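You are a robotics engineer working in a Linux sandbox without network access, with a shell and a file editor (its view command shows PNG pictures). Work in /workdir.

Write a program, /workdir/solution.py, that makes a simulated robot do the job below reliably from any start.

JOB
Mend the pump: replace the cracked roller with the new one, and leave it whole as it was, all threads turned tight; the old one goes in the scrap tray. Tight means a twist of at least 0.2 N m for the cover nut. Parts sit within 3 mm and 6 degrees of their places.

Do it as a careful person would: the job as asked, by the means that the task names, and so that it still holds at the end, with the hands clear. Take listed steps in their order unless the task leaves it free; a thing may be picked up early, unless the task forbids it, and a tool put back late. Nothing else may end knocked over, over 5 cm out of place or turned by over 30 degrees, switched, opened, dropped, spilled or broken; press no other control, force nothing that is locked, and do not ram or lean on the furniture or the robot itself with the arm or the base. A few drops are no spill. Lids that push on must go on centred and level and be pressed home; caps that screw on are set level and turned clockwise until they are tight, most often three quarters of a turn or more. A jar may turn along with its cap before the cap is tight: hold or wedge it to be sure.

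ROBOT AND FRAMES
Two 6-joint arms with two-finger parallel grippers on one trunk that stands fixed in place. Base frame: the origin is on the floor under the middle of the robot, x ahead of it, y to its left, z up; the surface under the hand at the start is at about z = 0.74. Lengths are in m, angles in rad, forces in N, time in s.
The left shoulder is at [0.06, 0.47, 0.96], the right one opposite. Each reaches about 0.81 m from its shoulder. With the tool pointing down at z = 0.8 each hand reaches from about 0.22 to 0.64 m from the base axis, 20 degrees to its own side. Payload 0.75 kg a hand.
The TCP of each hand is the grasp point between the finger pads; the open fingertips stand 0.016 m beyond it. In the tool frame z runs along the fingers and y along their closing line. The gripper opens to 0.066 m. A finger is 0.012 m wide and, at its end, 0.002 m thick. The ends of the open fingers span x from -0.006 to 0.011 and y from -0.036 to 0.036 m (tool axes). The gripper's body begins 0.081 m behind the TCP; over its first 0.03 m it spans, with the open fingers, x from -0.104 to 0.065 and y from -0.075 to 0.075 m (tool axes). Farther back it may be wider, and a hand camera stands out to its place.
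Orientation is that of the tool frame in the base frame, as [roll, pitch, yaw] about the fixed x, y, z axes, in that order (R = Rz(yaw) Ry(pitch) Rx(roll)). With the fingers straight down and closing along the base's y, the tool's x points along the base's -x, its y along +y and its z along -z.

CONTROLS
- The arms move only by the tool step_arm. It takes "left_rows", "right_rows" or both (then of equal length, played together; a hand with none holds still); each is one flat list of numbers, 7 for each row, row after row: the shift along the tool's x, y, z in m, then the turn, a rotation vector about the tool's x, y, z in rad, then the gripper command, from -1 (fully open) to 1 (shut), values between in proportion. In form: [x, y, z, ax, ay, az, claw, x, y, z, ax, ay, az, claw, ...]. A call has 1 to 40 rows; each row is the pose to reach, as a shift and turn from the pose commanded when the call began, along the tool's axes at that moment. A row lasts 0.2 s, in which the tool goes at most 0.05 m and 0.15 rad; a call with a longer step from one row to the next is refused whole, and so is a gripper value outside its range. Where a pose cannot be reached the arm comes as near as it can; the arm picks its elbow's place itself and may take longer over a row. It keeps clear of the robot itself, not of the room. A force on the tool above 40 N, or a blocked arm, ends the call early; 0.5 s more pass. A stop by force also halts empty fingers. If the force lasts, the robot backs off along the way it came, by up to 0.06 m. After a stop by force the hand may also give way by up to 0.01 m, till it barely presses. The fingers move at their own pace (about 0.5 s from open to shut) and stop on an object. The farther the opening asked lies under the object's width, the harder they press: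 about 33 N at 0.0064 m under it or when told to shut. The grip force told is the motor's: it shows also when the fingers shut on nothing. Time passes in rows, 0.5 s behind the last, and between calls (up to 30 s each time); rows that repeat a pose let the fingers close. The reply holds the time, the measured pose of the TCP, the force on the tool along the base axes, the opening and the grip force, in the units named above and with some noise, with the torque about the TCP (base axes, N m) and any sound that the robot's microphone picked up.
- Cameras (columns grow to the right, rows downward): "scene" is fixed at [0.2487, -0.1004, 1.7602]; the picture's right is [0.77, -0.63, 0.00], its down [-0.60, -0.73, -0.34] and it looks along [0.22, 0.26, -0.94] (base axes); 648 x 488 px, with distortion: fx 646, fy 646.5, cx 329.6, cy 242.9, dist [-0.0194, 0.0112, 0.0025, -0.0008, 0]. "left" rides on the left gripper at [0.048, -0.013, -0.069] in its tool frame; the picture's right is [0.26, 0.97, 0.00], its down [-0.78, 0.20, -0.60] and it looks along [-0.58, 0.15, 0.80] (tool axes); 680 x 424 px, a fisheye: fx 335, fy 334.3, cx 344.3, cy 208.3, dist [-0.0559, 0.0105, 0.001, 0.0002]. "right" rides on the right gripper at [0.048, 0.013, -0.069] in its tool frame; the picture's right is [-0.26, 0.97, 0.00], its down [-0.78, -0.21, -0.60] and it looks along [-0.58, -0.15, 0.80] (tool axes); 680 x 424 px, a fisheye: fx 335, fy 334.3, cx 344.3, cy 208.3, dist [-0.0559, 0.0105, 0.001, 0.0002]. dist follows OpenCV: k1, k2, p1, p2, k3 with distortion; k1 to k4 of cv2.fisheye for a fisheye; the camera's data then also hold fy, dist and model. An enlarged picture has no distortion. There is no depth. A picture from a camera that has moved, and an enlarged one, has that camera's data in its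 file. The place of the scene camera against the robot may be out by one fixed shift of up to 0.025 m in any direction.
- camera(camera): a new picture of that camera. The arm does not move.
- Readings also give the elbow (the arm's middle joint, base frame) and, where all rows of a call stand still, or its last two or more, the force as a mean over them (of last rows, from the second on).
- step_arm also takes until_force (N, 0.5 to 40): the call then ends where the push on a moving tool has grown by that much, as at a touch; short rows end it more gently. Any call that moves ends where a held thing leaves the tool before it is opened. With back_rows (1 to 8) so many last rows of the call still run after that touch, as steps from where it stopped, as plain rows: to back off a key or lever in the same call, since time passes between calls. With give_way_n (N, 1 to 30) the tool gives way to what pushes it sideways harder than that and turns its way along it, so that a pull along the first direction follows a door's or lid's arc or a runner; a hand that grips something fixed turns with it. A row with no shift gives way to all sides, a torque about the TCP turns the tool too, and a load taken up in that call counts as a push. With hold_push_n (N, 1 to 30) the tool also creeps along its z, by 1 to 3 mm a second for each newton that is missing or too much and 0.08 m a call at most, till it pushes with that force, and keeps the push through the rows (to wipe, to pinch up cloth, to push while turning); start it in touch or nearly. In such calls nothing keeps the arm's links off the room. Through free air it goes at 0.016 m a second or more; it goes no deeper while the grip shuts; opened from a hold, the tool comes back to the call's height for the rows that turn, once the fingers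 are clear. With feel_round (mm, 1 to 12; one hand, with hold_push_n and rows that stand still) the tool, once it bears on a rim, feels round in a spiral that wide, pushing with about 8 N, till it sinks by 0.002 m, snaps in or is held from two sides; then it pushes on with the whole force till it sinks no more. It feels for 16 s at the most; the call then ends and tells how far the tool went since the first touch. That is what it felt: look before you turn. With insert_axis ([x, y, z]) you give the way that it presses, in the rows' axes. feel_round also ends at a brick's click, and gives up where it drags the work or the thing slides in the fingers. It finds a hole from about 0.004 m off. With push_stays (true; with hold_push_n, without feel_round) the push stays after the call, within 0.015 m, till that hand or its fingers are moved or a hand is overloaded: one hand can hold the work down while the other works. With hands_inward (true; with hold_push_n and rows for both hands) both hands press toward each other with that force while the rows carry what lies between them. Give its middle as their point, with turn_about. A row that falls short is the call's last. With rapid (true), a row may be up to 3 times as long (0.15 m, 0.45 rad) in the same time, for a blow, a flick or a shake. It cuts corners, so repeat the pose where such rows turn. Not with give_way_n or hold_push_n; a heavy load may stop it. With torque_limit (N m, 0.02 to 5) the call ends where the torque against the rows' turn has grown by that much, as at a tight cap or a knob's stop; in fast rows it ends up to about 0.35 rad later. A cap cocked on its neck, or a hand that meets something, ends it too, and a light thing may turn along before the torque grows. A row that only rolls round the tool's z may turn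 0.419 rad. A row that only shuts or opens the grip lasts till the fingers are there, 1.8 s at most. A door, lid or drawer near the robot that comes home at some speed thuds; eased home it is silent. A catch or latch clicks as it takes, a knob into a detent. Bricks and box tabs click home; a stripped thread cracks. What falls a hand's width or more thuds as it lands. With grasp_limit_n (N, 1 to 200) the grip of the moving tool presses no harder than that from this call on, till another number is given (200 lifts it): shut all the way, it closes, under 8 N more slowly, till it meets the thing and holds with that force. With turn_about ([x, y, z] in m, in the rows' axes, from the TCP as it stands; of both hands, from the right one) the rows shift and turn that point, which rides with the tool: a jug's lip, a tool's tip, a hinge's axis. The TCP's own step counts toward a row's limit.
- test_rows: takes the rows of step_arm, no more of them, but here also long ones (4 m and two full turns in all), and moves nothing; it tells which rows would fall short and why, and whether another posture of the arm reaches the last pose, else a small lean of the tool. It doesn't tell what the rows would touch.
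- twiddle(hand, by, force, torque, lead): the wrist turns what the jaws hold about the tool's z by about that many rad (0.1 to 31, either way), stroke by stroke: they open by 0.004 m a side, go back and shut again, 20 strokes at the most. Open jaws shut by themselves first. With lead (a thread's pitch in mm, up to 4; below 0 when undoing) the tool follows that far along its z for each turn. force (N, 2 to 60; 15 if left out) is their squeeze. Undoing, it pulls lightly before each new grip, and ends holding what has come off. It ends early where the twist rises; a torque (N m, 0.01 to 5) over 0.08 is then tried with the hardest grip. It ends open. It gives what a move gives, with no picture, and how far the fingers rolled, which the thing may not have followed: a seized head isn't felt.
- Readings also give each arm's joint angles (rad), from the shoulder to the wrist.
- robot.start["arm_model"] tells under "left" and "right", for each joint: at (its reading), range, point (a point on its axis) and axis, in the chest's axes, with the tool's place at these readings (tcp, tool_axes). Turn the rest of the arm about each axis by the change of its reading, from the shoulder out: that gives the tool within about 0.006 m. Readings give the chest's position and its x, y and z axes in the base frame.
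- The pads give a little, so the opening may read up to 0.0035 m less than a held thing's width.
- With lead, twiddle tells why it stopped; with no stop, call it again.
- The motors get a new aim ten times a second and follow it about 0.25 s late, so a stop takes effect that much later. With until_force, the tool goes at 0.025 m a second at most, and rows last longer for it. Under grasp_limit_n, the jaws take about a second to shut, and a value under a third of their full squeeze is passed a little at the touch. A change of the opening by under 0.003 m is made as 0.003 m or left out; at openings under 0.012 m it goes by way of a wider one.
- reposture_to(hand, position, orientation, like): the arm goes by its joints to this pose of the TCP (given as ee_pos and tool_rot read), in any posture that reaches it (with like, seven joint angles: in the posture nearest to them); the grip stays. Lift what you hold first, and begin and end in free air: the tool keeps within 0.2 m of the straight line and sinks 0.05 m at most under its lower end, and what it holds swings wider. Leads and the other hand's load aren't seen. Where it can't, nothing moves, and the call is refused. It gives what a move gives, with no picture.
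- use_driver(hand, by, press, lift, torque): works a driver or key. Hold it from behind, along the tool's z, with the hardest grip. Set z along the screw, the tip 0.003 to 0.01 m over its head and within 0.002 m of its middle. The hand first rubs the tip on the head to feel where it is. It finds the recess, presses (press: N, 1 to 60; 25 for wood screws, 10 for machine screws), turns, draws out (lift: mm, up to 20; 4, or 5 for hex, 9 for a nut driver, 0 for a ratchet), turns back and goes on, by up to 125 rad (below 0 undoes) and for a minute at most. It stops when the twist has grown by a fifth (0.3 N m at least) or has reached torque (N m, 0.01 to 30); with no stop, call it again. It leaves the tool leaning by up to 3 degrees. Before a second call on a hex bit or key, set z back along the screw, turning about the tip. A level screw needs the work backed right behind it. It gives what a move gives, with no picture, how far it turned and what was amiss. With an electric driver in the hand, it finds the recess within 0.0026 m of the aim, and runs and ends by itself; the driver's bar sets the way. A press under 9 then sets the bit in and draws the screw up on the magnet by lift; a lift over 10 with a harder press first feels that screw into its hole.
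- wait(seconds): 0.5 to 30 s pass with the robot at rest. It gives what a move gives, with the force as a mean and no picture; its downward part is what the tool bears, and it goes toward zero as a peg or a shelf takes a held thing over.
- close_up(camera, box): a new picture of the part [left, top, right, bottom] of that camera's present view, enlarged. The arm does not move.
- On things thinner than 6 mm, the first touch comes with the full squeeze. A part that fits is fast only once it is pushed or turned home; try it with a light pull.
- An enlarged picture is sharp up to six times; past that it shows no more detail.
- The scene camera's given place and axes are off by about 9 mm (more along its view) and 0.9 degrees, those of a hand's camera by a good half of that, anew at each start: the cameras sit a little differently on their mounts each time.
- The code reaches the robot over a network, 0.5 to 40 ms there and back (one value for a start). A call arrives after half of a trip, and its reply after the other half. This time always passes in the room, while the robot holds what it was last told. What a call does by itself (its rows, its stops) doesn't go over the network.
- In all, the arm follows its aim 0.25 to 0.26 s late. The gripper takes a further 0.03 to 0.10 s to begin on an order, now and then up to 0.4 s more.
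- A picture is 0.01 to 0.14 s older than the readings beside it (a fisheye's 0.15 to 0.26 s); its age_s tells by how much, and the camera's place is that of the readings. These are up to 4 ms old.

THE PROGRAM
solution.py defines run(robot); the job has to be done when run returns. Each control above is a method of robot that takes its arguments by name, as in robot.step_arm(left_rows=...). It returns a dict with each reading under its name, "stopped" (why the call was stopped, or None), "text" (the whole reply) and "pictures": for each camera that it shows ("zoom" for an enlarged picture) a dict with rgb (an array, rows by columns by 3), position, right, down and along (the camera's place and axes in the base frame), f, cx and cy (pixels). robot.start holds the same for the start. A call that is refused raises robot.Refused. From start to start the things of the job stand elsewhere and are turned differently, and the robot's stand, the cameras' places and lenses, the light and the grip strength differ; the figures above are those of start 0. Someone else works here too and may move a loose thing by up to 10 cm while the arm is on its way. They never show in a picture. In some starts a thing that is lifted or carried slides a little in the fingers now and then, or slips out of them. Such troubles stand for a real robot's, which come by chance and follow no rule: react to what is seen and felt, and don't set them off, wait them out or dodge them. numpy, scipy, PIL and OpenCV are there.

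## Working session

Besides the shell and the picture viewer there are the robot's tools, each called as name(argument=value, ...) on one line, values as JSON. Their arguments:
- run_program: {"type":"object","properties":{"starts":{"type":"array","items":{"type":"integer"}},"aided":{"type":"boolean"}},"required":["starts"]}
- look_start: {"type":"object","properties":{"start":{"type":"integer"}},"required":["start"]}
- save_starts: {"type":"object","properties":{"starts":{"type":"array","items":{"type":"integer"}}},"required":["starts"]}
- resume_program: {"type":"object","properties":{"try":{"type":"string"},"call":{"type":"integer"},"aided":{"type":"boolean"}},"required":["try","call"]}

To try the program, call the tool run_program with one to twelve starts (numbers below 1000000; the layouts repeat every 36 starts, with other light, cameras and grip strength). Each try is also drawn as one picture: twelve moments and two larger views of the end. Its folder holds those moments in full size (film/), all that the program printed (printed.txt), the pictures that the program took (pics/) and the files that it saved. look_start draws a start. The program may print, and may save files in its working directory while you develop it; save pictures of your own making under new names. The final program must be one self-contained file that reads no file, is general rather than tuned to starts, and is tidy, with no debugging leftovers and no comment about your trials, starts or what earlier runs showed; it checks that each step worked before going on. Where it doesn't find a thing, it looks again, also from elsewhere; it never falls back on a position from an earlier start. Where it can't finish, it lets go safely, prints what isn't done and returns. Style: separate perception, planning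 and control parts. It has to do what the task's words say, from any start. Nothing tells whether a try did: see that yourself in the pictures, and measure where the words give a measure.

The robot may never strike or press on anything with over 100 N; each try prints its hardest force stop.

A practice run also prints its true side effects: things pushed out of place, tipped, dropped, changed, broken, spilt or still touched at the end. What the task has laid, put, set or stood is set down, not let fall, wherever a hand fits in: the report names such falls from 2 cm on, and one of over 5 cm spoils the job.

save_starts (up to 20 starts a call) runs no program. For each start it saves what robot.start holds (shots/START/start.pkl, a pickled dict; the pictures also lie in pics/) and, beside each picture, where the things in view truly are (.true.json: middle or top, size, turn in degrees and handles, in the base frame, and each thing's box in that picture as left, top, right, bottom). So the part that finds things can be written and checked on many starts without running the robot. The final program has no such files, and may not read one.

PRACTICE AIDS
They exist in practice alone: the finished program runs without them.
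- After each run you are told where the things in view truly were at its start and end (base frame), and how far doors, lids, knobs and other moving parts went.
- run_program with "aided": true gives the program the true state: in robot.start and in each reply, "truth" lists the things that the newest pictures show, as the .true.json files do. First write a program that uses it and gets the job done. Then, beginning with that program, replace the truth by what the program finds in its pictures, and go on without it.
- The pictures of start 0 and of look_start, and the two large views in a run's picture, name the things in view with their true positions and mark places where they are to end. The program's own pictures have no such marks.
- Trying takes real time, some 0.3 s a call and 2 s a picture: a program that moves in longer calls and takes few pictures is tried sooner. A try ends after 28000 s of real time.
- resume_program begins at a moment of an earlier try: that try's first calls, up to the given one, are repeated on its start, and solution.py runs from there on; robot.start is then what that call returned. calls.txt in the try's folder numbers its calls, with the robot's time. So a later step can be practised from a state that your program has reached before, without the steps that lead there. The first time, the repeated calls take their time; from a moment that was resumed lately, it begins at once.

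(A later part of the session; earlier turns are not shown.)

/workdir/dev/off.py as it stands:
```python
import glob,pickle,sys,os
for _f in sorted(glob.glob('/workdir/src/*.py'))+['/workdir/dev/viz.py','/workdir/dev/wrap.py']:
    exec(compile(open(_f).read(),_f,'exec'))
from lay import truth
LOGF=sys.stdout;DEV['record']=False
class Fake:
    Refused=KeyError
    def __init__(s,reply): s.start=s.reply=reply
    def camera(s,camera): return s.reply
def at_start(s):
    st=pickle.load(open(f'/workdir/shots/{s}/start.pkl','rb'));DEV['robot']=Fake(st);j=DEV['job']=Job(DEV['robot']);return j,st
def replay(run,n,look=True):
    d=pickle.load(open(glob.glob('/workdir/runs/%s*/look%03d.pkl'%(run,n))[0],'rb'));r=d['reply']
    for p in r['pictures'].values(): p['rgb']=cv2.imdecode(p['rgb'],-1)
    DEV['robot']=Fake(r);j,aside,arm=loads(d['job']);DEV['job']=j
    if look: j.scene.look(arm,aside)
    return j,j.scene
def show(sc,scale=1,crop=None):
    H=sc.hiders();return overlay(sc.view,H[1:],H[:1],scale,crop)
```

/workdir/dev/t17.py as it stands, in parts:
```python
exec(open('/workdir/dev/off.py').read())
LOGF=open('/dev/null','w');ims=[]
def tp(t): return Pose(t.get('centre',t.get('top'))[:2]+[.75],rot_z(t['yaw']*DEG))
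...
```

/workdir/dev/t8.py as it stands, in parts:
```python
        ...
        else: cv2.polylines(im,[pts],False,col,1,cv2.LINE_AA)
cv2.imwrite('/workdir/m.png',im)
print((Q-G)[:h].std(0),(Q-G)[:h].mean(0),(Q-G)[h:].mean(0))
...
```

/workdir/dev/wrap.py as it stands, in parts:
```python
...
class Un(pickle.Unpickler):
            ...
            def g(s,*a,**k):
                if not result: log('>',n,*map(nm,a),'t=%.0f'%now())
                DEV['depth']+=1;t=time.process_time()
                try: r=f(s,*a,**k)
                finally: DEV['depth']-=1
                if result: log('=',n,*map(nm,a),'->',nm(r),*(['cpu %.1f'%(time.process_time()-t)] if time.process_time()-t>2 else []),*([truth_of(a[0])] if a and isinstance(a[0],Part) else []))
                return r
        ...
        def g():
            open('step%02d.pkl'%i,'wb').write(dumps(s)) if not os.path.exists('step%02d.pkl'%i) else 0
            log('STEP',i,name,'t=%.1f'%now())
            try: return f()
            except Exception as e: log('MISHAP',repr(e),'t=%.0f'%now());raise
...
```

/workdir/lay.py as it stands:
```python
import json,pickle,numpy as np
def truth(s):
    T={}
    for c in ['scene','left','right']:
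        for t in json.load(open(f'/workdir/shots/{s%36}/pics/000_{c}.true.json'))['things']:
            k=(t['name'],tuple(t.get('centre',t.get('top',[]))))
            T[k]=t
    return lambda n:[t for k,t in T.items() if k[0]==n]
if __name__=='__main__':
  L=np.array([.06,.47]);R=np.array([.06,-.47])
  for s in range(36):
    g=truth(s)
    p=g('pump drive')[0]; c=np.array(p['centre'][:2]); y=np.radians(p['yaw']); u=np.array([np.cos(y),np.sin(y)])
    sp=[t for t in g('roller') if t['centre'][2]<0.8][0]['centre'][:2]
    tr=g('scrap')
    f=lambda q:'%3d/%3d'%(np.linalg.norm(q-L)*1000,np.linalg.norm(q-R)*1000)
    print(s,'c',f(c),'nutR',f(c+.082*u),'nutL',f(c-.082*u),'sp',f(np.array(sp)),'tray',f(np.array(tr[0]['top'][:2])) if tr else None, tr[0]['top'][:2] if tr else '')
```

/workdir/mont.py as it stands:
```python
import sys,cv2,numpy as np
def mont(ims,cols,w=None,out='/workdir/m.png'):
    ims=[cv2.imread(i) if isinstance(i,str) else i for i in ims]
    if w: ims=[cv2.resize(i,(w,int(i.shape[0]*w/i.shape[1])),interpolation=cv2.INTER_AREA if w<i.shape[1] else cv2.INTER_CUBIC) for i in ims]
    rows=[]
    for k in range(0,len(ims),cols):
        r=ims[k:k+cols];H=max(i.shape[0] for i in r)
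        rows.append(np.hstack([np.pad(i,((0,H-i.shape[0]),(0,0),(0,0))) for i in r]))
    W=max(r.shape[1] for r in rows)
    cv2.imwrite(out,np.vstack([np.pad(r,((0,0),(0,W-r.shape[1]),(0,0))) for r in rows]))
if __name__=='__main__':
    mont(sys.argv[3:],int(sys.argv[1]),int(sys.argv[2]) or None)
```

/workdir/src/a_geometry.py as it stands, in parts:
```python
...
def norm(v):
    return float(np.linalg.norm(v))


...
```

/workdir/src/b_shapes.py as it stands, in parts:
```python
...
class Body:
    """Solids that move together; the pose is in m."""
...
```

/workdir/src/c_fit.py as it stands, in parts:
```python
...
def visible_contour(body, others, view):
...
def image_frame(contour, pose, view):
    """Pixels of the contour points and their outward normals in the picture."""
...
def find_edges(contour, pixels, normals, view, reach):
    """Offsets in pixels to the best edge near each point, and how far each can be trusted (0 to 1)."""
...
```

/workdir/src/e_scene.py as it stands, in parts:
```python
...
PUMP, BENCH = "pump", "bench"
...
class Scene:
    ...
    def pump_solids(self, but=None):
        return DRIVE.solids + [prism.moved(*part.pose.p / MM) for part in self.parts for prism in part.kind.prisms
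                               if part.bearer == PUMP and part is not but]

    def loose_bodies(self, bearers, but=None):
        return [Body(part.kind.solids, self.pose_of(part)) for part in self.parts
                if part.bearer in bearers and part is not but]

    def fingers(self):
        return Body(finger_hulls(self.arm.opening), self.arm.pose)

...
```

```bash
cd /workdir; cat src/b_shapes.py; cat dev/viz.py
```

```text
# ============================================================================ shapes of the things

COLOURS = {
    "board": (65, 100, 135), "white": (200, 197, 182), "dark": (62, 62, 62), "black": (42, 42, 42),
    "red": (150, 55, 50), "steel": (140, 148, 152), "roller": (185, 185, 178), "brown": (100, 72, 48),
    "yellow": (170, 135, 15), "tube": (170, 160, 130), "hole": (25, 25, 25), "unknown": (0, 0, 0),
    "glass": (0, 0, 0),
}
MATERIALS = list(COLOURS)
PALETTE = np.array([COLOURS[name] for name in MATERIALS], float)


@dataclass(frozen=True)
class Prism:
    """An upright prism with round corners (a cylinder where half is zero), in mm."""
    colour: str
    radius: float
    bottom: float
    top: float
    at: tuple = (0.0, 0.0)
    half: tuple = (0.0, 0.0)
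    fillet: float = 0.0
    bore: float = 0.0
    weight: float = 1.0
    spacing: float = 2.0

    def moved(self, x, y, z):
        return replace(self, at=(self.at[0] + x, self.at[1] + y), bottom=self.bottom + z, top=self.top + z)

    def distance(self, points):
        """How far points lie outside the cross-section."""
        x, y = (np.abs(points[:, k] - self.at[k]) - self.half[k] for k in (0, 1))
        return np.hypot(np.maximum(x, 0), np.maximum(y, 0)) + np.minimum(np.maximum(x, y), 0) - self.radius

    def skin(self):
        flat = self.outline(self.radius)[0]
        return np.vstack([np.column_stack([flat, np.full(len(flat), z)]) for z in (self.bottom, self.top)])

    def outline(self, radius):
        """Points round the cross-section, and their outward normals."""
        a, b = self.half
        count = max(5, int(self.radius * math.pi / 2 / self.spacing))
        points, normals = [], []
        for k, corner in enumerate(np.array([(a, b), (-a, b), (-a, -b), (a, -b)])):
            angles = (k + (np.arange(count) + 0.5) / count) * math.pi / 2
            arc = np.column_stack([np.cos(angles), np.sin(angles)])
            points.append(corner + radius * arc)
            normals.append(arc)
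            side = np.round([-math.sin(k * math.pi / 2), math.cos(k * math.pi / 2)])
            steps = np.arange(self.spacing / 2, 2 * (b if k % 2 else a), self.spacing)
            points.append(corner + radius * side + np.outer(steps, [-side[1], side[0]]))
            normals.append(np.tile(side, (len(steps), 1)))
        return np.vstack(points) + self.at, np.vstack(normals)

    def edges(self, eye):
        """The contour as seen from eye: points, outward normals and whether each rims the bore."""
        points, normals = [], []
        flat, out = self.outline(self.radius - self.fillet)
        for level, sign in ((self.top - self.fillet, 1), (self.bottom + self.fillet, -1)):
            across = np.sum((eye[:2] - flat) * out, axis=1)
            along = sign * (eye[2] - level)
            spread = np.arccos(np.clip(self.fillet / np.hypot(across, along), -1, 1))
            for side in (1, -1):
                phi = wrap(np.arctan2(along, across) + side * spread)
                ok = (phi >= 0) & (phi <= math.pi / 2)
                n = np.column_stack([out[ok] * np.cos(phi[ok])[:, None], sign * np.sin(phi[ok])])
                points.append(np.column_stack([flat[ok], np.full(ok.sum(), level)]) + self.fillet * n)
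                normals.append(n)
        levels = np.arange(self.bottom + self.fillet + 0.75, self.top - self.fillet - 0.5, self.spacing)
        for signs in np.array([(1, 1), (-1, 1), (-1, -1), (1, -1)]):
            centre = signs * self.half + self.at
            to_eye = eye[:2] - centre
            if norm(to_eye) > self.radius:
                for side in (1, -1):
                    phi = math.atan2(to_eye[1], to_eye[0]) + side * math.acos(self.radius / norm(to_eye))
                    n = np.array([math.cos(phi), math.sin(phi), 0.0])
                    if np.all(n[:2] * signs >= 0):
                        points.append(np.append(centre, 0) + self.radius * n + np.outer(levels, UP))
                        normals.append(np.tile(n, (len(levels), 1)))
        outer = sum(map(len, points))
        if self.bore and not self.bottom <= eye[2] <= self.top:
            flat, out = self.outline(self.bore)
            rim = np.column_stack([flat, np.full(len(flat), self.top if eye[2] > self.top else self.bottom)])
            out = np.column_stack([out, np.zeros(len(out))])
            n = unit(np.cross(np.cross(UP, out), eye - rim))
            points.append(rim)
            normals.append(-n * np.sign(np.sum(n * out, axis=1))[:, None])
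        points = np.vstack(points)
        return points, np.vstack(normals), np.arange(len(points)) >= outer

    def hit(self, eye, rays):
        """How far along each ray it is first met (inf if never)."""
        start = eye - (*self.at, (self.top + self.bottom) / 2)
        size = np.array([self.half[0] + self.radius, self.half[1] + self.radius, (self.top - self.bottom) / 2])
        size = size - 0.15 * self.fillet
        safe = np.where(np.abs(rays) < 1e-9, 1e-9, rays)
        first, second = (-size - start) / safe, (size - start) / safe
        enter, leave = np.minimum(first, second).max(axis=1), np.maximum(first, second).min(axis=1)
        if self.half == (0.0, 0.0):
            a = np.sum(safe[:, :2] ** 2, axis=1)
            middle = -(safe[:, :2] @ start[:2]) / a
            gap = start[:2] @ start[:2] / a - middle ** 2
            width = np.sqrt(np.maximum(self.radius ** 2 / a - gap, 0))
            enter, leave = np.maximum(enter, middle - width), np.minimum(leave, middle + width)
            width = np.sqrt(np.maximum(self.bore ** 2 / a - gap, 0))
            enter = np.where(np.abs(enter - middle) < width, middle + width, enter)
        return np.where((enter < leave) & (enter > 0), enter, np.inf)


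class Hull:
    """A convex solid, in mm, that only hides things."""
    colour, weight = "unknown", 0.0

    def __init__(self, corners):
        self.corners = np.array(corners, float)
        self.planes = np.unique(ConvexHull(corners).equations.round(6), axis=0)

    def skin(self):
        return np.linspace(self.corners[:, None], self.corners, 12).reshape(-1, 3)

    def hit(self, eye, rays):
        slope = rays @ self.planes[:, :3].T
        slope = np.where(np.abs(slope) < 1e-9, 1e-9, slope)
        t = -(self.planes[:, :3] @ eye + self.planes[:, 3]) / slope
        enter = np.where(slope < 0, t, -np.inf).max(axis=1)
        leave = np.where(slope > 0, t, np.inf).min(axis=1)
        return np.where((enter < leave) & (leave > 0), np.maximum(enter, 0), np.inf)


@dataclass(frozen=True)
class Ridge:
    """A straight contour, in mm, with the solid on the side away from outward."""
    start: tuple
    end: tuple
    outward: tuple
    colour: str = "black"
    weight: float = 1.0
    spacing: float = 0.7

    def edges(self, eye):
        start, end = np.array(self.start, float), np.array(self.end, float)
        points = np.linspace(start, end, max(6, int(norm(end - start) / self.spacing)))[1:-1]
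        n = unit(np.cross(end - start, eye - points))
        return points, n * np.sign(n @ self.outward)[:, None], np.zeros(len(points), bool)

    def hit(self, eye, rays):
        return np.full(len(rays), np.inf)


@dataclass(frozen=True)
class Rim:
    """A level circle, in mm, that is lighter (shade 1) or darker (shade -1) inside than outside."""
    radius: float
    level: float
    shade: int
    at: tuple = (0.0, 0.0)
    near_side_only: bool = False
    colour: str = "hole"
    weight: float = 1.0

    def moved(self, x, y, z):
        return replace(self, at=(self.at[0] + x, self.at[1] + y), level=self.level + z)

    def edges(self, eye):
        out = circle(1.0, int(6 * self.radius))
        points = np.column_stack([self.radius * out + self.at, np.full(len(out), self.level)])
        out = np.column_stack([out, np.zeros(len(out))])
        n = unit(np.cross(np.cross(UP, out), eye - points))
        n *= np.sign(np.sum(n * out, axis=1))[:, None]
        shown = (np.sum(unit(eye - points) * out, axis=1) > 0.1) | (not self.near_side_only)
        return points[shown], n[shown], np.zeros(shown.sum(), bool)

    def hit(self, eye, rays):
        return np.full(len(rays), np.inf)


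@dataclass
class Body:
    """Solids that move together; the pose is in m."""
    solids: list
    pose: Pose = field(default_factory=Pose)


@dataclass(frozen=True)
class Probe:
    """Points, in mm, that show a tint (sign 1) or do not (sign -1) at one of some heights."""
    tint: str
    sign: int
    heights: tuple
    points: np.ndarray


@dataclass(frozen=True, eq=False)
class Kind:
    """What a thing looks like and how it is held. Its origin is the middle of its foot; sizes in mm."""
    solids: list
    probes: list
    symmetry: float = 0.0
    width: float = 0.0
    grip_level: float = 0.0

    @property
    def prisms(self):
        return [solid for solid in self.solids if isinstance(solid, Prism)]

    @property
    def radius(self):
        return max(norm(np.abs(solid.at) + solid.half) + solid.radius for solid in self.prisms)

    @property
    def height(self):
        return max(solid.top for solid in self.prisms)


def mirrored(*points):
    return np.array([(sx * x, sy * y) for x, y in points for sx in (1, -1) for sy in (1, -1)], float)


def disc_probes(tint, inner, outer, top):
    return [Probe(tint, 1, (top,), np.vstack([circle(radius, 12) for radius in inner])),
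            Probe("board", 1, (top,), circle(outer, 16))]


def roller_kind(colour, tint):
    return Kind([Prism(colour, 11, 0, 30, spacing=1), Rim(4.3, 30, -1), Rim(11, 30, 1, near_side_only=True)],
                disc_probes(tint, (7.5,), 16, 30), width=21, grip_level=34)


STUD_X, STUD_TOP, PIN_TOP, SHAFT_TOP = 82.0, 112.0, 119.0, 143.0
PINS = circle(25.0, 3, 270 * DEG)

DRIVE = Kind(
    [Prism("white", 6, 3, 75, half=(99, 64), fillet=6, spacing=3), Prism("dark", 52.9, 75, 94.8, bore=42),
     Prism("dark", 0.01, 0, 15, at=(0, -70), half=(103, 1.5), weight=0),
     Ridge((-94, -70.3, 64.5), (94, -70.3, 64.5), (0, 0, 1), "dark", weight=0.3, spacing=3),
     Prism("tube", 41, 75, 88, bore=36.5, weight=0), Prism("steel", 36, 75, 82, weight=0),
     Prism("steel", 4, 82, SHAFT_TOP, weight=0),
     *(solid for side in (1, -1) for solid in (
         Prism("dark", 0.01, 75, 94, at=(side * 62, 0), half=(12, 7.87)),
         Prism("dark", 11.9, 75, 94.8, at=(side * STUD_X, 0)),
         Prism("steel", 3, 95, STUD_TOP, at=(side * STUD_X, 0), weight=0),
         Prism("tube", 3, 82, 88, at=(side * 39, 54), half=(0, 20), weight=0)))],
    [Probe("light", 1, (75,), mirrored((92, 57), (92, 35), (65, 57), (70, 40), (30, 60))),
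     Probe("dark", 1, (95,), np.vstack([mirrored((82, 5), (66, 0)), circle(48, 12)])),
     Probe("board", 1, (0, 75), mirrored((118, 20), (118, 60), (95, 83), (55, 83), (20, 83)))],
    symmetry=math.pi)
NUT = Kind([Prism("black", 12.72, 4.6, 15.3, spacing=1), Prism("black", 8, 0, 4.6, weight=0)],
           disc_probes("dark", (8,), 18, 15), width=24, grip_level=22.5)
CAP = Kind([Prism("red", 11.9, 0, 16.2, fillet=1.5, spacing=1)],
           disc_probes("red", (3, 8), 17, 16), width=23, grip_level=19)
PLATE = Kind([Prism("steel", 33, 0, 4, spacing=1.5), Prism("steel", 11, 4, 21, weight=0), Rim(4.7, 21, -1),
              *(Rim(4, 4, -1, tuple(pin)) for pin in PINS)],
             disc_probes("light", (17, 28), 39, 4), symmetry=120 * DEG, width=21, grip_level=23)
COVER = Kind([Prism("black", 3.1, 61.2, 79.2, half=(16.76, 3.83), fillet=3.1, spacing=1),
              Prism("glass", 47, 5, 61, weight=0),
              *(Prism("glass", 53 - abs(x) / 2, 0, 5, at=(x, 0), weight=0) for x in (-82, -55, -28, 0, 28, 55, 82))],
             [Probe("dark", 1, (78,), mirrored((3, 3), (9, 3), (15, 3))),
              Probe("dark", -1, (61, 79), mirrored((26, 3), (5, 13), (16, 13)))],
             symmetry=math.pi, width=13, grip_level=83)
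ROLLER = roller_kind("roller", "light")
CRACKED_ROLLER = roller_kind("brown", "brown")
TRAY = Kind([Prism("yellow", 8, 0, 26, half=(42, 32))],
            [Probe("yellow", 1, (4, 26), mirrored((44, 12), (44, 32), (25, 34), (8, 34), (20, 20))),
             Probe("yellow", -1, (0, 26), mirrored((57, 12), (57, 32), (38, 47), (12, 47)))],
            symmetry=math.pi)
TRAY_FLOOR = 4.0


def finger_ridges(opening):
    """The contours of the two fingertips, in the tool frame."""
    y = opening / MM / 2 - 0.07
    return [ridge for s in (1, -1) for ridge in (
        Ridge((8.24, s * y, 16), (-0.69, s * y, 16), (0, -s, 1)),
        Ridge((-1.55, s * (y + 0.1), 15), (-9.76, s * (y + 2.3), -8), (-1, -s, 0)),
        Ridge((8.94, s * (y + 2.33), 15), (12.34, s * (y + 9.59), -2), (1, s * 0.2, 1)))]


def finger_hulls(opening, margin=0.8):
    """The room that the two fingers take up, in the tool frame."""
    y, m = opening / MM / 2, margin
    tip = [(x, dy, 16 + m) for x in (-1.2 - m, 8.7 + m) for dy in (-m, 2 + m)]
    waist = [(x, dy, -32) for x in (-19 - m, 18.4 + m) for dy in (4.5 - m, 22.7 + m)]
    root = [(x, dy, z) for x in (-28, 32) for dy in (6, 32) for z in (-38, -75)]
    return [Hull([(x, s * (y + dy), z) for x, dy, z in corners])
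            for s in (1, -1) for corners in (tip + waist, waist + root)]


@cache
def hand_points(opening):
    """Points on the fingers, the gripper's body and its camera, in the tool frame (m)."""
    depths, points = (0, 25, 45, 55, 70), []
    for depth in range(0, 81, 8):
        near, far, thick = (np.interp(depth, depths, sizes) for sizes in (
            (9, 14, 18, 23, 28), (-1, -10, -19.5, -23, -28), (2, 13, 22, 25.5, 27)))
        points += [(x, s * (opening / MM / 2 + y), 16 - depth) for x in np.linspace(far, near, 5)
                   for y in (0.096 * depth, thick) for s in (1, -1)]
    for xs, half_width, z in (((-32, 32), 75, -72), ((-104, -40), 28, -95), ((40, 65), 24, -61)):
        points += [(x, y, z) for x in np.linspace(*xs, 6) for y in np.linspace(-half_width, half_width, half_width // 6)]
    return np.array(points) * MM
import sys;sys.path.insert(0,'/workdir')
from mont import mont
def overlay(view,bodies,others=(),scale=1,crop=None,gamma=1.0,reach=3):
    im=np.ascontiguousarray((255*(view.rgb/255)**gamma).astype(np.uint8)[:,:,::-1])
    x0,y0=0,0
    if crop is not None: x0,y0=crop[:2]; im=im[crop[1]:crop[3],crop[0]:crop[2]]
    im=cv2.resize(im,None,fx=scale,fy=scale,interpolation=cv2.INTER_CUBIC)
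    for b in bodies:
        c=visible_contour(b,[o for o in list(bodies)+list(others) if o is not b],view)
        if len(c)==0: continue
        px,n=image_frame(c,b.pose,view)
        off,tr=find_edges(c,px,n,view,reach)
        for p,o,t in zip(px,off,tr):
            col=(0,255,0) if abs(o)<1 and t>.1 else (0,0,255)
            cv2.circle(im,tuple(int(v*16) for v in (p-(x0,y0)+.5)*scale-.5),14,col,-1,cv2.LINE_AA,4)
    return im
```

```bash
cd /workdir; cat src/c_fit.py; cat > dev/t20.py <<'E'
from off import *
ims=[]
for run,n in (('024_start2',37),('024_start0',46),('024_start0',78),('024_start0',53)):
    j,sc=replay(run,n);ims.append(show(sc,1.5))
cv2.imwrite('/workdir/m.png',mont(ims,2,1000))
E
cd dev; python3 t20.py
```

```text
# ============================================================================ perception: pictures and contours

class View:
    """One picture with its lens and the pose of its camera (x right, y down, z ahead)."""

    def __init__(self, picture, pose=None):
        self.rgb = np.asarray(picture["rgb"], np.float32)
        self.smooth = cv2.GaussianBlur(self.rgb, (0, 0), 0.8)
        self.pose = pose or camera_pose(picture)
        self.focal = np.array([picture["f"], picture.get("fy", picture["f"])], float)
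        self.centre = np.array([picture["cx"], picture["cy"]], float) - PIXEL_MIDDLE
        self.model, self.dist = picture.get("model"), np.asarray(picture.get("dist", np.zeros(5)), float)
        self.size = np.array(self.rgb.shape[1::-1])

    def project(self, points):
        """Pixels of points; far outside the picture for those that the lens cannot see."""
        local = (np.asarray(points, float) - self.pose.p) @ self.pose.R
        xy = local[..., :2] / np.maximum(local[..., 2:], 1e-6)
        r = np.maximum(np.linalg.norm(xy, axis=-1, keepdims=True), 1e-9)
        if self.model == "fisheye":
            theta = np.arctan(r)
            xy = xy / r * theta * np.polyval([*self.dist[3::-1], 1], theta ** 2)
            xy = np.where(theta > FISHEYE_RIM, 1e3, xy)
        elif self.model:
            k1, k2, p1, p2 = self.dist[:4]
            x, y = xy[..., :1], xy[..., 1:]
            skew = np.concatenate([2 * p1 * x * y + p2 * (r ** 2 + 2 * x ** 2),
                                   2 * p2 * x * y + p1 * (r ** 2 + 2 * y ** 2)], axis=-1)
            xy = np.where(r > 1.2, 1e3, xy * (1 + k1 * r ** 2 + k2 * r ** 4) + skew)
        return xy * self.focal + self.centre

    def inside(self, pixels, margin=2):
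        return np.all((pixels >= margin) & (pixels <= self.size - 1 - margin), axis=-1)

    def colours(self, pixels):
        """Colours at a 2-D array of pixels."""
        grid = np.clip(pixels, -10, 5000).astype(np.float32)
        return cv2.remap(self.smooth, grid[..., 0], grid[..., 1], cv2.INTER_LINEAR, borderMode=cv2.BORDER_REPLICATE)


PIXEL_MIDDLE = 0.5
FISHEYE_RIM = 58 * DEG


def camera_pose(picture):
    axes = np.column_stack([picture["right"], picture["down"], picture["along"]])
    return Pose(picture["position"], rot(rotvec(axes)))


def cast(bodies, eye, rays, skip=None):
    """Distance to the first solid along each ray, and its material.

    skip is (body, numbers): for each ray, the one solid of that body that it passes through.
    """
    depth, material = np.full(len(rays), np.inf), np.zeros(len(rays), int)
    for body in bodies:
        start, local = body.pose.inverse()(eye) / MM, rays @ body.pose.R
        for number, solid in enumerate(body.solids):
            if solid.colour == "glass":
                continue
            t = solid.hit(start, local) * MM
            nearer = t < depth
            if skip is not None and body is skip[0]:
                nearer &= skip[1] != number
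            depth[nearer], material[nearer] = t[nearer], MATERIALS.index(solid.colour)
    return depth, material


@dataclass
class Contour:
    """Visible contour points of a body (in its frame) and the step in colour expected across each."""
    points: np.ndarray
    normals: np.ndarray
    step: np.ndarray
    weight: np.ndarray
    solid: np.ndarray

    def __getitem__(self, chosen):
        return Contour(*(values[chosen] for values in vars(self).values()))

    def __len__(self):
        return len(self.points)


def visible_contour(body, others, view):
    eye = view.pose.p
    local_eye = body.pose.inverse()(eye) / MM
    pieces = [(k, s, *s.edges(local_eye)) for k, s in enumerate(body.solids) if s.weight]
    points, normals, in_bore = (np.concatenate([piece[i] for piece in pieces]) for i in (2, 3, 4))
    number, own, weight, shade = np.vstack([
        np.tile([k, MATERIALS.index(s.colour), s.weight, getattr(s, "shade", 0)], (len(p), 1))
        for k, s, p, _, _ in pieces]).T
    number, own, points = number.astype(int), own.astype(int), points * MM
    probes = body.pose(points + 0.4 * MM * normals) - eye
    depth, behind = cast([body, *others], eye, unit(probes), (body, np.where(in_bore, -1, number)))
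    step = np.where(shade[:, None], shade[:, None] * PALETTE[MATERIALS.index("white")], PALETTE[own] - PALETTE[behind])
    strength = np.linalg.norm(step, axis=1)
    on_board = (behind == 0) & (PALETTE[own].sum(axis=1) > 250)
    step[on_board] -= 0.7 * step[on_board].mean(axis=1, keepdims=True)
    keep = (depth > np.linalg.norm(probes, axis=1) - 1.5 * MM) & (strength > 55)
    keep &= ((behind != MATERIALS.index("unknown")) | (shade != 0)) & view.inside(view.project(body.pose(points)), 4)
    return Contour(points, normals, unit(step), weight, number)[keep]


def image_frame(contour, pose, view):
    """Pixels of the contour points and their outward normals in the picture."""
    points = pose(contour.points)
    along = np.cross(contour.normals @ pose.R.T, unit(points - view.pose.p))
    pixels = view.project(points)
    tangent = unit(view.project(points + 1e-5 * along) - pixels)
    normal = np.column_stack([tangent[:, 1], -tangent[:, 0]])
    outward = view.project(pose(contour.points + 1e-5 * contour.normals)) - pixels
    return pixels, normal * np.sign(np.sum(normal * outward, axis=1))[:, None]


def edge_responses(contour, pixels, normals, view, reach):
    """For each point, how well the picture steps as expected, from reach pixels inside to reach outside."""
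    offsets = np.arange(-reach - 1, reach + 1.01, 0.5)
    spots = pixels[:, None] + offsets[:, None] * normals[:, None]
    tangents = (normals[:, ::-1] * (1, -1))[:, None]
    colours = sum(view.colours(spots + side * tangents) for side in (-1.2, 0, 1.2)) / 3
    profile = np.einsum("nkc,nc->nk", colours, contour.step)
    slope = (profile[:, :-2] - profile[:, 2:]) * view.inside(spots[:, 1:-1], 1)
    return offsets[1:-1], slope / (colours.mean(axis=(1, 2))[:, None] + 25)


def find_edges(contour, pixels, normals, view, reach):
    """Offsets in pixels to the best edge near each point, and how far each can be trusted (0 to 1)."""
    offsets, response = edge_responses(contour, pixels, normals, view, reach)
    middle = response[:, 1:-1]
    peaks = (middle >= response[:, :-2]) & (middle > response[:, 2:]) & (middle > 0)
    score = np.where(peaks, np.sqrt(np.maximum(middle, 0)) * np.exp(-0.5 * (offsets[1:-1] / reach) ** 2), 0)
    rows, best = np.arange(len(pixels)), score.argmax(axis=1) + 1
    before, peak, after = (response[rows, best + i] for i in (-1, 0, 1))
    fine = 0.25 * (before - after) / np.minimum(before - 2 * peak + after, -1e-9)
    trust = np.clip((peak - 0.012) / 0.05, 0, 1) * (score.max(axis=1) > 0)
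    return offsets[best] + np.clip(fine, -0.25, 0.25), trust


@dataclass
class Fit:
    """A fitted pose, the share of the contour that was found, and the uncertainty (shift, turn)."""
    pose: Pose
    share: float
    count: int
    change: np.ndarray
    covariance: np.ndarray
    found: dict


def fit_body(body, others, views, doubt, pivot, reaches):
    """Move a body till its contour lies on the edges in the views.

    doubt is the covariance of its given pose at the pivot; reaches are the search ranges of the
    rounds, in pixels of a hand camera's plain picture.
    """
    stiffness = np.linalg.inv(doubt)
    change, result = np.zeros(6), Fit(body.pose, 0.0, 0, np.zeros(6), doubt, {})
    for reach in reaches:
        moved = Body(body.solids, nudged(body.pose, change, pivot))
        rows = []
        for view in views:
            contour = visible_contour(moved, others, view)
            if len(contour) < 5:
                continue
            scale = max(1.0, view.focal[0] / 335) ** (1.0 if reach > 3 else 0.5)
            pixels, normals = image_frame(contour, moved.pose, view)
            offsets, trust = find_edges(contour, pixels, normals, view, math.ceil(reach * scale))
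            slopes = [np.sum((view.project(nudged(body.pose, change + d, pivot)(contour.points)) - pixels) * normals, 1)
                      for d in np.eye(6) * 1e-5]
            slopes = np.column_stack(slopes) / 1e-5
            trust = trust * (np.abs(slopes).max(axis=1) < 1e6)
            rows.append(np.column_stack([slopes / scale, offsets / scale, trust, contour.weight, contour.solid]))
        if not rows:
            return result
        rows = np.vstack(rows)
        slopes, (offsets, trust, weight, solid) = rows[:, :6], rows[:, 6:].T
        step, noise = np.zeros(6), EDGE_NOISE * max(1.0, reach / 4)
        for width in np.geomspace(reach, max(0.5, reach / 6), 8):
            w = trust * weight / (1 + ((offsets - slopes @ step) / width) ** 2) ** 2 / noise ** 2
            information = slopes.T @ (slopes * w[:, None]) + stiffness
            step = np.linalg.solve(information, slopes.T @ (w * offsets) - stiffness @ change)
        change = change + step
        good = (np.abs(offsets - slopes @ step) < 1.0) & (trust > 0.1)
        found = {int(k): (int(good[solid == k].sum()), int((solid == k).sum())) for k in np.unique(solid)}
        result = Fit(nudged(body.pose, change, pivot), float(good.mean()), int(good.sum()), change,
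                     np.linalg.inv(information), found)
    return result


EDGE_NOISE = 1.0
['stopped', 'text', 'time_s', 'left_ee_pos', 'left_tool_rot', 'left_ft_force', 'left_mean force', 'left_ft_torque', 'left_gripper_width', 'left_gripper_force', 'left_joint angles', 'left_elbow', 'right_ee_pos', 'right_tool_rot', 'right_ft_force', 'right_mean force', 'right_ft_torque', 'right_gripper_width', 'right_gripper_force', 'right_joint angles', 'right_elbow', "left joints allow a turn about the tool's z of", 'chest position', 'chest axes', 'truth', 'pictures']
# look 1 False 3 0.63/303 d[ 0.3 -0.  -0. ] [0. 0. 0.]
# look 2 False 4 0.67/295 d[-0.1 -0.4  0.2] [-0.1 -0.  -0.1]
# look 3 False 3 0.68/216 d[0.2 0.  0.1] [-0.   0.  -0.1]
# look 4 True 1 0.69/305 d[-0.   0.1  0.1] [-0.  0. -0.]Traceback (most recent call last):
  File "/workdir/dev/t20.py", line 5, in <module>
    cv2.imwrite('/workdir/m.png',mont(ims,2,1000))
    ~~~~~~~~~~~^^^^^^^^^^^^^^^^^^^^^^^^^^^^^^^^^^^
cv2.error: OpenCV(4.12.0) /io/opencv/modules/imgcodecs/src/loadsave.cpp:1146: error: (-215:Assertion failed) !_img.empty() in function 'imwrite'
```

View /workdir/m.png

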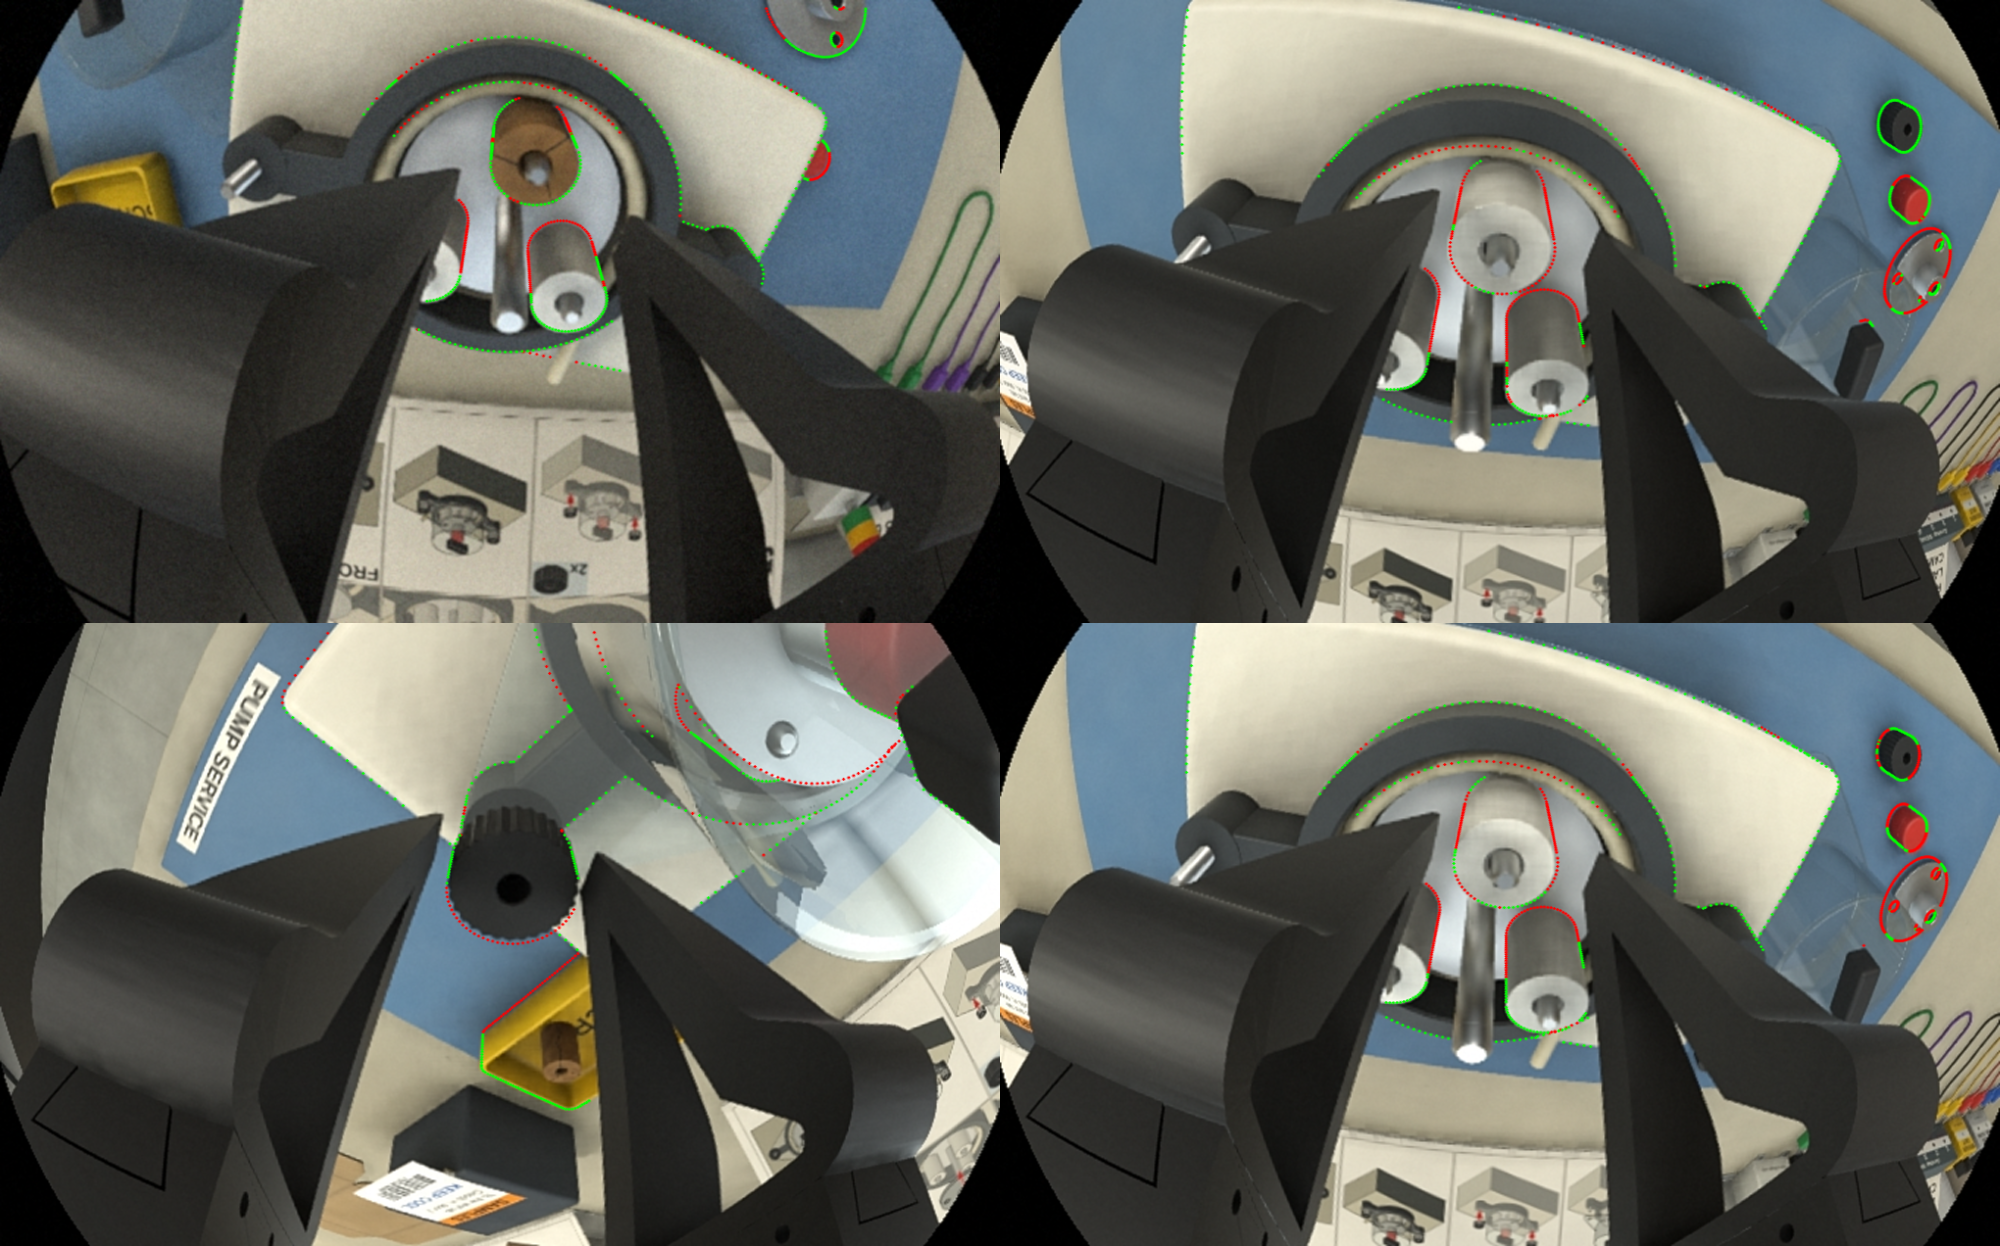

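```bash
cd /workdir/dev; cat ../mont.py | head -20; cat > t21.py <<'E'
from off import *
import collections
LOGF=open('/dev/null','w')
st=collections.defaultdict(lambda:np.zeros(2))
for run in ('024_start2','024_start0'):
  for f in sorted(glob.glob(f'/workdir/runs/{run}/look*.pkl')):
    n=int(f[-7:-4]);j,sc=replay(run,n)
    if not sc.pump: continue
    fit=DEV['fits'][0] if DEV['fits'] else None
    if fit is None or fit.count<60: continue
    S=sc.pump_solids();b=Body(S,fit.pose if False else sc.pump)
    c=visible_contour(b,[sc.fingers(),*sc.loose_bodies((BENCH,sc.arm))],sc.view)
    px,nn=image_frame(c,b.pose,sc.view);off,tr=find_edges(c,px,nn,sc.view,2);g=(abs(off)<1)&(tr>.1)
    for k in np.unique(c.solid):
        s=S[k];m=c.solid==k
        key=(type(s).__name__,s.colour,getattr(s,'radius',0),'cover' if sc.cover.bearer==PUMP else 'open')
        if getattr(s,'bore',0):
            r=norm(c.points[:,:2],axis=1)<.045
            st[key+('bore',)]+=g[m&r].sum(),(m&r).sum();m=m&~r
        st[key]+=g[m].sum(),m.sum()
for k,v in sorted(st.items()): print(k,v.astype(int),'%.2f'%(v[0]/max(v[1],1)))
E
timeout 550 python3 t21.py 2>&1 | grep -v "^#\|^\["
```

```text
import sys,cv2,numpy as np
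def mont(ims,cols,w=None,out='/workdir/m.png'):
    ims=[cv2.imread(i) if isinstance(i,str) else i for i in ims]
    if w: ims=[cv2.resize(i,(w,int(i.shape[0]*w/i.shape[1])),interpolation=cv2.INTER_AREA if w<i.shape[1] else cv2.INTER_CUBIC) for i in ims]
    rows=[]
    for k in range(0,len(ims),cols):
        r=ims[k:k+cols];H=max(i.shape[0] for i in r)
        rows.append(np.hstack([np.pad(i,((0,H-i.shape[0]),(0,0),(0,0))) for i in r]))
    W=max(r.shape[1] for r in rows)
    cv2.imwrite(out,np.vstack([np.pad(r,((0,0),(0,W-r.shape[1]),(0,0))) for r in rows]))
if __name__=='__main__':
    mont(sys.argv[3:],int(sys.argv[1]),int(sys.argv[2]) or None)
Traceback (most recent call last):
  File "/workdir/dev/t21.py", line 18, in <module>
    r=norm(c.points[:,:2],axis=1)<.045
      ~~~~^^^^^^^^^^^^^^^^^^^^^^^
TypeError: norm() got an unexpected keyword argument 'axis'
```

```bash
cd /workdir/dev; sed -i 's/r=norm(c.points/r=np.linalg.norm(c.points/' t21.py; timeout 550 python3 t21.py 2>&1 | grep -v "^#\|^\["
```

```text
('Prism', 'black', 3.1, 'cover') [2006 2421] 0.83
('Prism', 'black', 12.72, 'cover') [3177 3957] 0.80
('Prism', 'brown', 11, 'open') [ 829 1328] 0.62
('Prism', 'dark', 0.01, 'cover') [704 855] 0.82
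('Prism', 'dark', 0.01, 'open') [911 954] 0.95
('Prism', 'dark', 11.9, 'cover') [2107 2351] 0.90
('Prism', 'dark', 11.9, 'open') [1969 2049] 0.96
('Prism', 'dark', 52.9, 'cover') [3325 4246] 0.78
('Prism', 'dark', 52.9, 'cover', 'bore') [ 261 1493] 0.17
('Prism', 'dark', 52.9, 'open') [3907 4427] 0.88
('Prism', 'dark', 52.9, 'open', 'bore') [ 655 1744] 0.38
('Prism', 'red', 11.9, 'cover') [1859 1985] 0.94
('Prism', 'red', 11.9, 'open') [554 629] 0.88
('Prism', 'roller', 11, 'cover') [ 726 1024] 0.71
('Prism', 'roller', 11, 'open') [2001 4298] 0.47
('Prism', 'steel', 33, 'cover') [ 844 2026] 0.42
('Prism', 'steel', 33, 'open') [297 666] 0.45
('Prism', 'white', 6, 'cover') [7445 7780] 0.96
('Prism', 'white', 6, 'open') [3344 3729] 0.90
('Ridge', 'dark', 0, 'cover') [465 623] 0.75
('Ridge', 'dark', 0, 'open') [657 968] 0.68
```

```bash
cd /workdir/dev; cat > t22.py <<'E'
import pickle,numpy as np,sys
np.set_printoptions(precision=2,suppress=True,linewidth=200)
S=pickle.load(open('/workdir/runs/%s/sends.pkl'%sys.argv[1],'rb'))
for a,b in zip(sys.argv[2::2],sys.argv[3::2]):
  for s in S:
    if float(a)<s[1]<float(b): print('%.1f aim %.1f q %.1f Tz %.3f w %.1f'%(s[1],np.degrees(s[2][5]),np.degrees(s[3][5]),s[5][2],s[8]*1000),s[4].round(0))
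  print()
E
python3 t22.py 024_start0 1012 1042 1216 1249
```

```text
1012.4 aim -15.1 q -15.4 Tz 0.020 w 31.4 [-0. -0. -1.]
1013.3 aim -15.3 q -15.5 Tz 0.010 w 31.4 [-1.  2. -2.]
1014.4 aim -15.3 q -15.3 Tz -0.040 w 24.0 [-2.  1.  0.]
1015.5 aim -27.8 q -27.8 Tz -0.140 w 24.0 [ 3. -3.  2.]
1017.0 aim -27.6 q -26.4 Tz 0.010 w 31.0 [-1.  1. -1.]
1018.4 aim -15.2 q -14.5 Tz -0.020 w 31.0 [ 4. -4.  1.]
1019.3 aim -16.2 q -14.9 Tz -0.030 w 31.0 [ 3. -3.  1.]
1020.2 aim -16.7 q -15.0 Tz 0.030 w 31.0 [ 3. -2.  1.]
1021.2 aim -17.1 q -15.8 Tz 0.000 w 31.0 [-2.  2. -0.]
1022.1 aim -16.7 q -15.8 Tz 0.010 w 31.0 [-2.  4.  0.]
1023.0 aim -16.5 q -15.8 Tz -0.010 w 31.0 [-3.  4.  0.]
1024.0 aim -16.4 q -15.7 Tz -0.020 w 31.0 [-2.  4.  0.]
1025.1 aim -16.4 q -15.5 Tz 0.020 w 24.0 [ 2. -1.  6.]
1026.2 aim -16.4 q -15.5 Tz -0.020 w 24.0 [ 2. -1.  4.]
1027.3 aim -17.9 q -15.7 Tz 0.170 w 24.0 [-2.  3. -1.]
1028.5 aim -19.4 q -16.9 Tz 0.150 w 24.0 [ 2. -3.  4.]
1029.6 aim -20.9 q -18.4 Tz 0.210 w 24.0 [-2.  2.  1.]
1030.7 aim -22.4 q -20.0 Tz 0.190 w 24.0 [ 2. -1.  4.]
1031.8 aim -23.9 q -21.5 Tz 0.200 w 24.0 [ 2. -1.  5.]
1033.0 aim -25.4 q -22.6 Tz 0.220 w 24.0 [ 2. -1.  3.]
1034.1 aim -26.9 q -24.1 Tz 0.230 w 24.0 [-3.  1. -0.]
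1035.2 aim -28.4 q -25.4 Tz 0.240 w 24.0 [-0. -1.  5.]
1036.3 aim -29.9 q -26.8 Tz 0.270 w 24.0 [-3.  2. -1.]
1037.5 aim -31.4 q -28.4 Tz 0.290 w 24.0 [ 2. -2.  3.]
1038.6 aim -32.9 q -29.8 Tz 0.300 w 24.0 [-2.  2.  0.]
1039.7 aim -34.4 q -31.2 Tz 0.330 w 24.0 [ 1. -1.  1.]
1040.8 aim -35.9 q -32.5 Tz 0.320 w 24.0 [-2.  3.  0.]

1216.8 aim -31.1 q -30.3 Tz -0.010 w 31.0 [-1.  1.  1.]
1217.9 aim -31.2 q -30.1 Tz 0.010 w 24.2 [ 1. -1.  0.]
1219.0 aim -38.2 q -38.2 Tz -0.190 w 24.2 [-1.  2. -1.]
1220.3 aim -39.1 q -37.8 Tz 0.010 w 31.2 [-2.  2.  0.]
1221.6 aim -30.6 q -29.4 Tz -0.020 w 31.2 [ 1.  0. -1.]
1222.6 aim -30.6 q -29.3 Tz -0.020 w 31.2 [ 1. -1.  0.]
1223.5 aim -30.9 q -29.4 Tz 0.010 w 31.2 [ 2. -1.  0.]
1224.4 aim -31.1 q -29.9 Tz 0.010 w 31.2 [ 1. -1.  0.]
1225.3 aim -30.9 q -29.8 Tz 0.010 w 31.2 [ 2. -1.  1.]
1226.3 aim -30.8 q -29.7 Tz 0.000 w 31.2 [ 2. -1. -1.]
1227.2 aim -31.0 q -29.6 Tz -0.030 w 31.2 [-0. -0. -1.]
1228.3 aim -31.0 q -29.7 Tz -0.040 w 24.5 [-1.  0.  6.]
1229.4 aim -31.0 q -29.6 Tz 0.020 w 24.5 [-1.  0.  7.]
1230.6 aim -32.5 q -29.8 Tz 0.180 w 24.5 [-1.  0.  6.]
1231.7 aim -34.0 q -30.9 Tz 0.220 w 24.5 [-1.  0.  6.]
1232.8 aim -35.5 q -32.3 Tz 0.190 w 24.5 [-1.  0.  5.]
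1234.0 aim -37.0 q -33.6 Tz 0.230 w 24.5 [0. 0. 4.]
1235.1 aim -38.5 q -35.3 Tz 0.280 w 24.5 [0. 0. 5.]
1236.2 aim -40.0 q -36.5 Tz 0.260 w 24.5 [-2. -0.  6.]
1237.3 aim -41.5 q -38.0 Tz 0.290 w 24.5 [ 0. -1.  7.]
1238.5 aim -43.0 q -39.5 Tz 0.280 w 24.5 [-2.  2.  2.]
1239.6 aim -44.5 q -41.0 Tz 0.300 w 24.5 [ 0. -0.  6.]
1240.7 aim -46.0 q -42.2 Tz 0.280 w 24.5 [-2. -1.  2.]
1241.8 aim -47.5 q -43.5 Tz 0.350 w 24.5 [ 1. -1.  6.]
1243.0 aim -49.0 q -45.2 Tz 0.370 w 24.5 [-1.  1.  4.]
1244.1 aim -50.5 q -46.8 Tz 0.330 w 24.5 [-1.  0.  1.]
1245.2 aim -52.0 q -48.1 Tz 0.350 w 24.5 [-2.  0.  2.]
1246.3 aim -53.5 q -50.0 Tz 0.300 w 24.5 [-2.  1.  2.]
1247.5 aim -55.0 q -51.4 Tz 0.330 w 24.5 [-2.  0.  1.]
```

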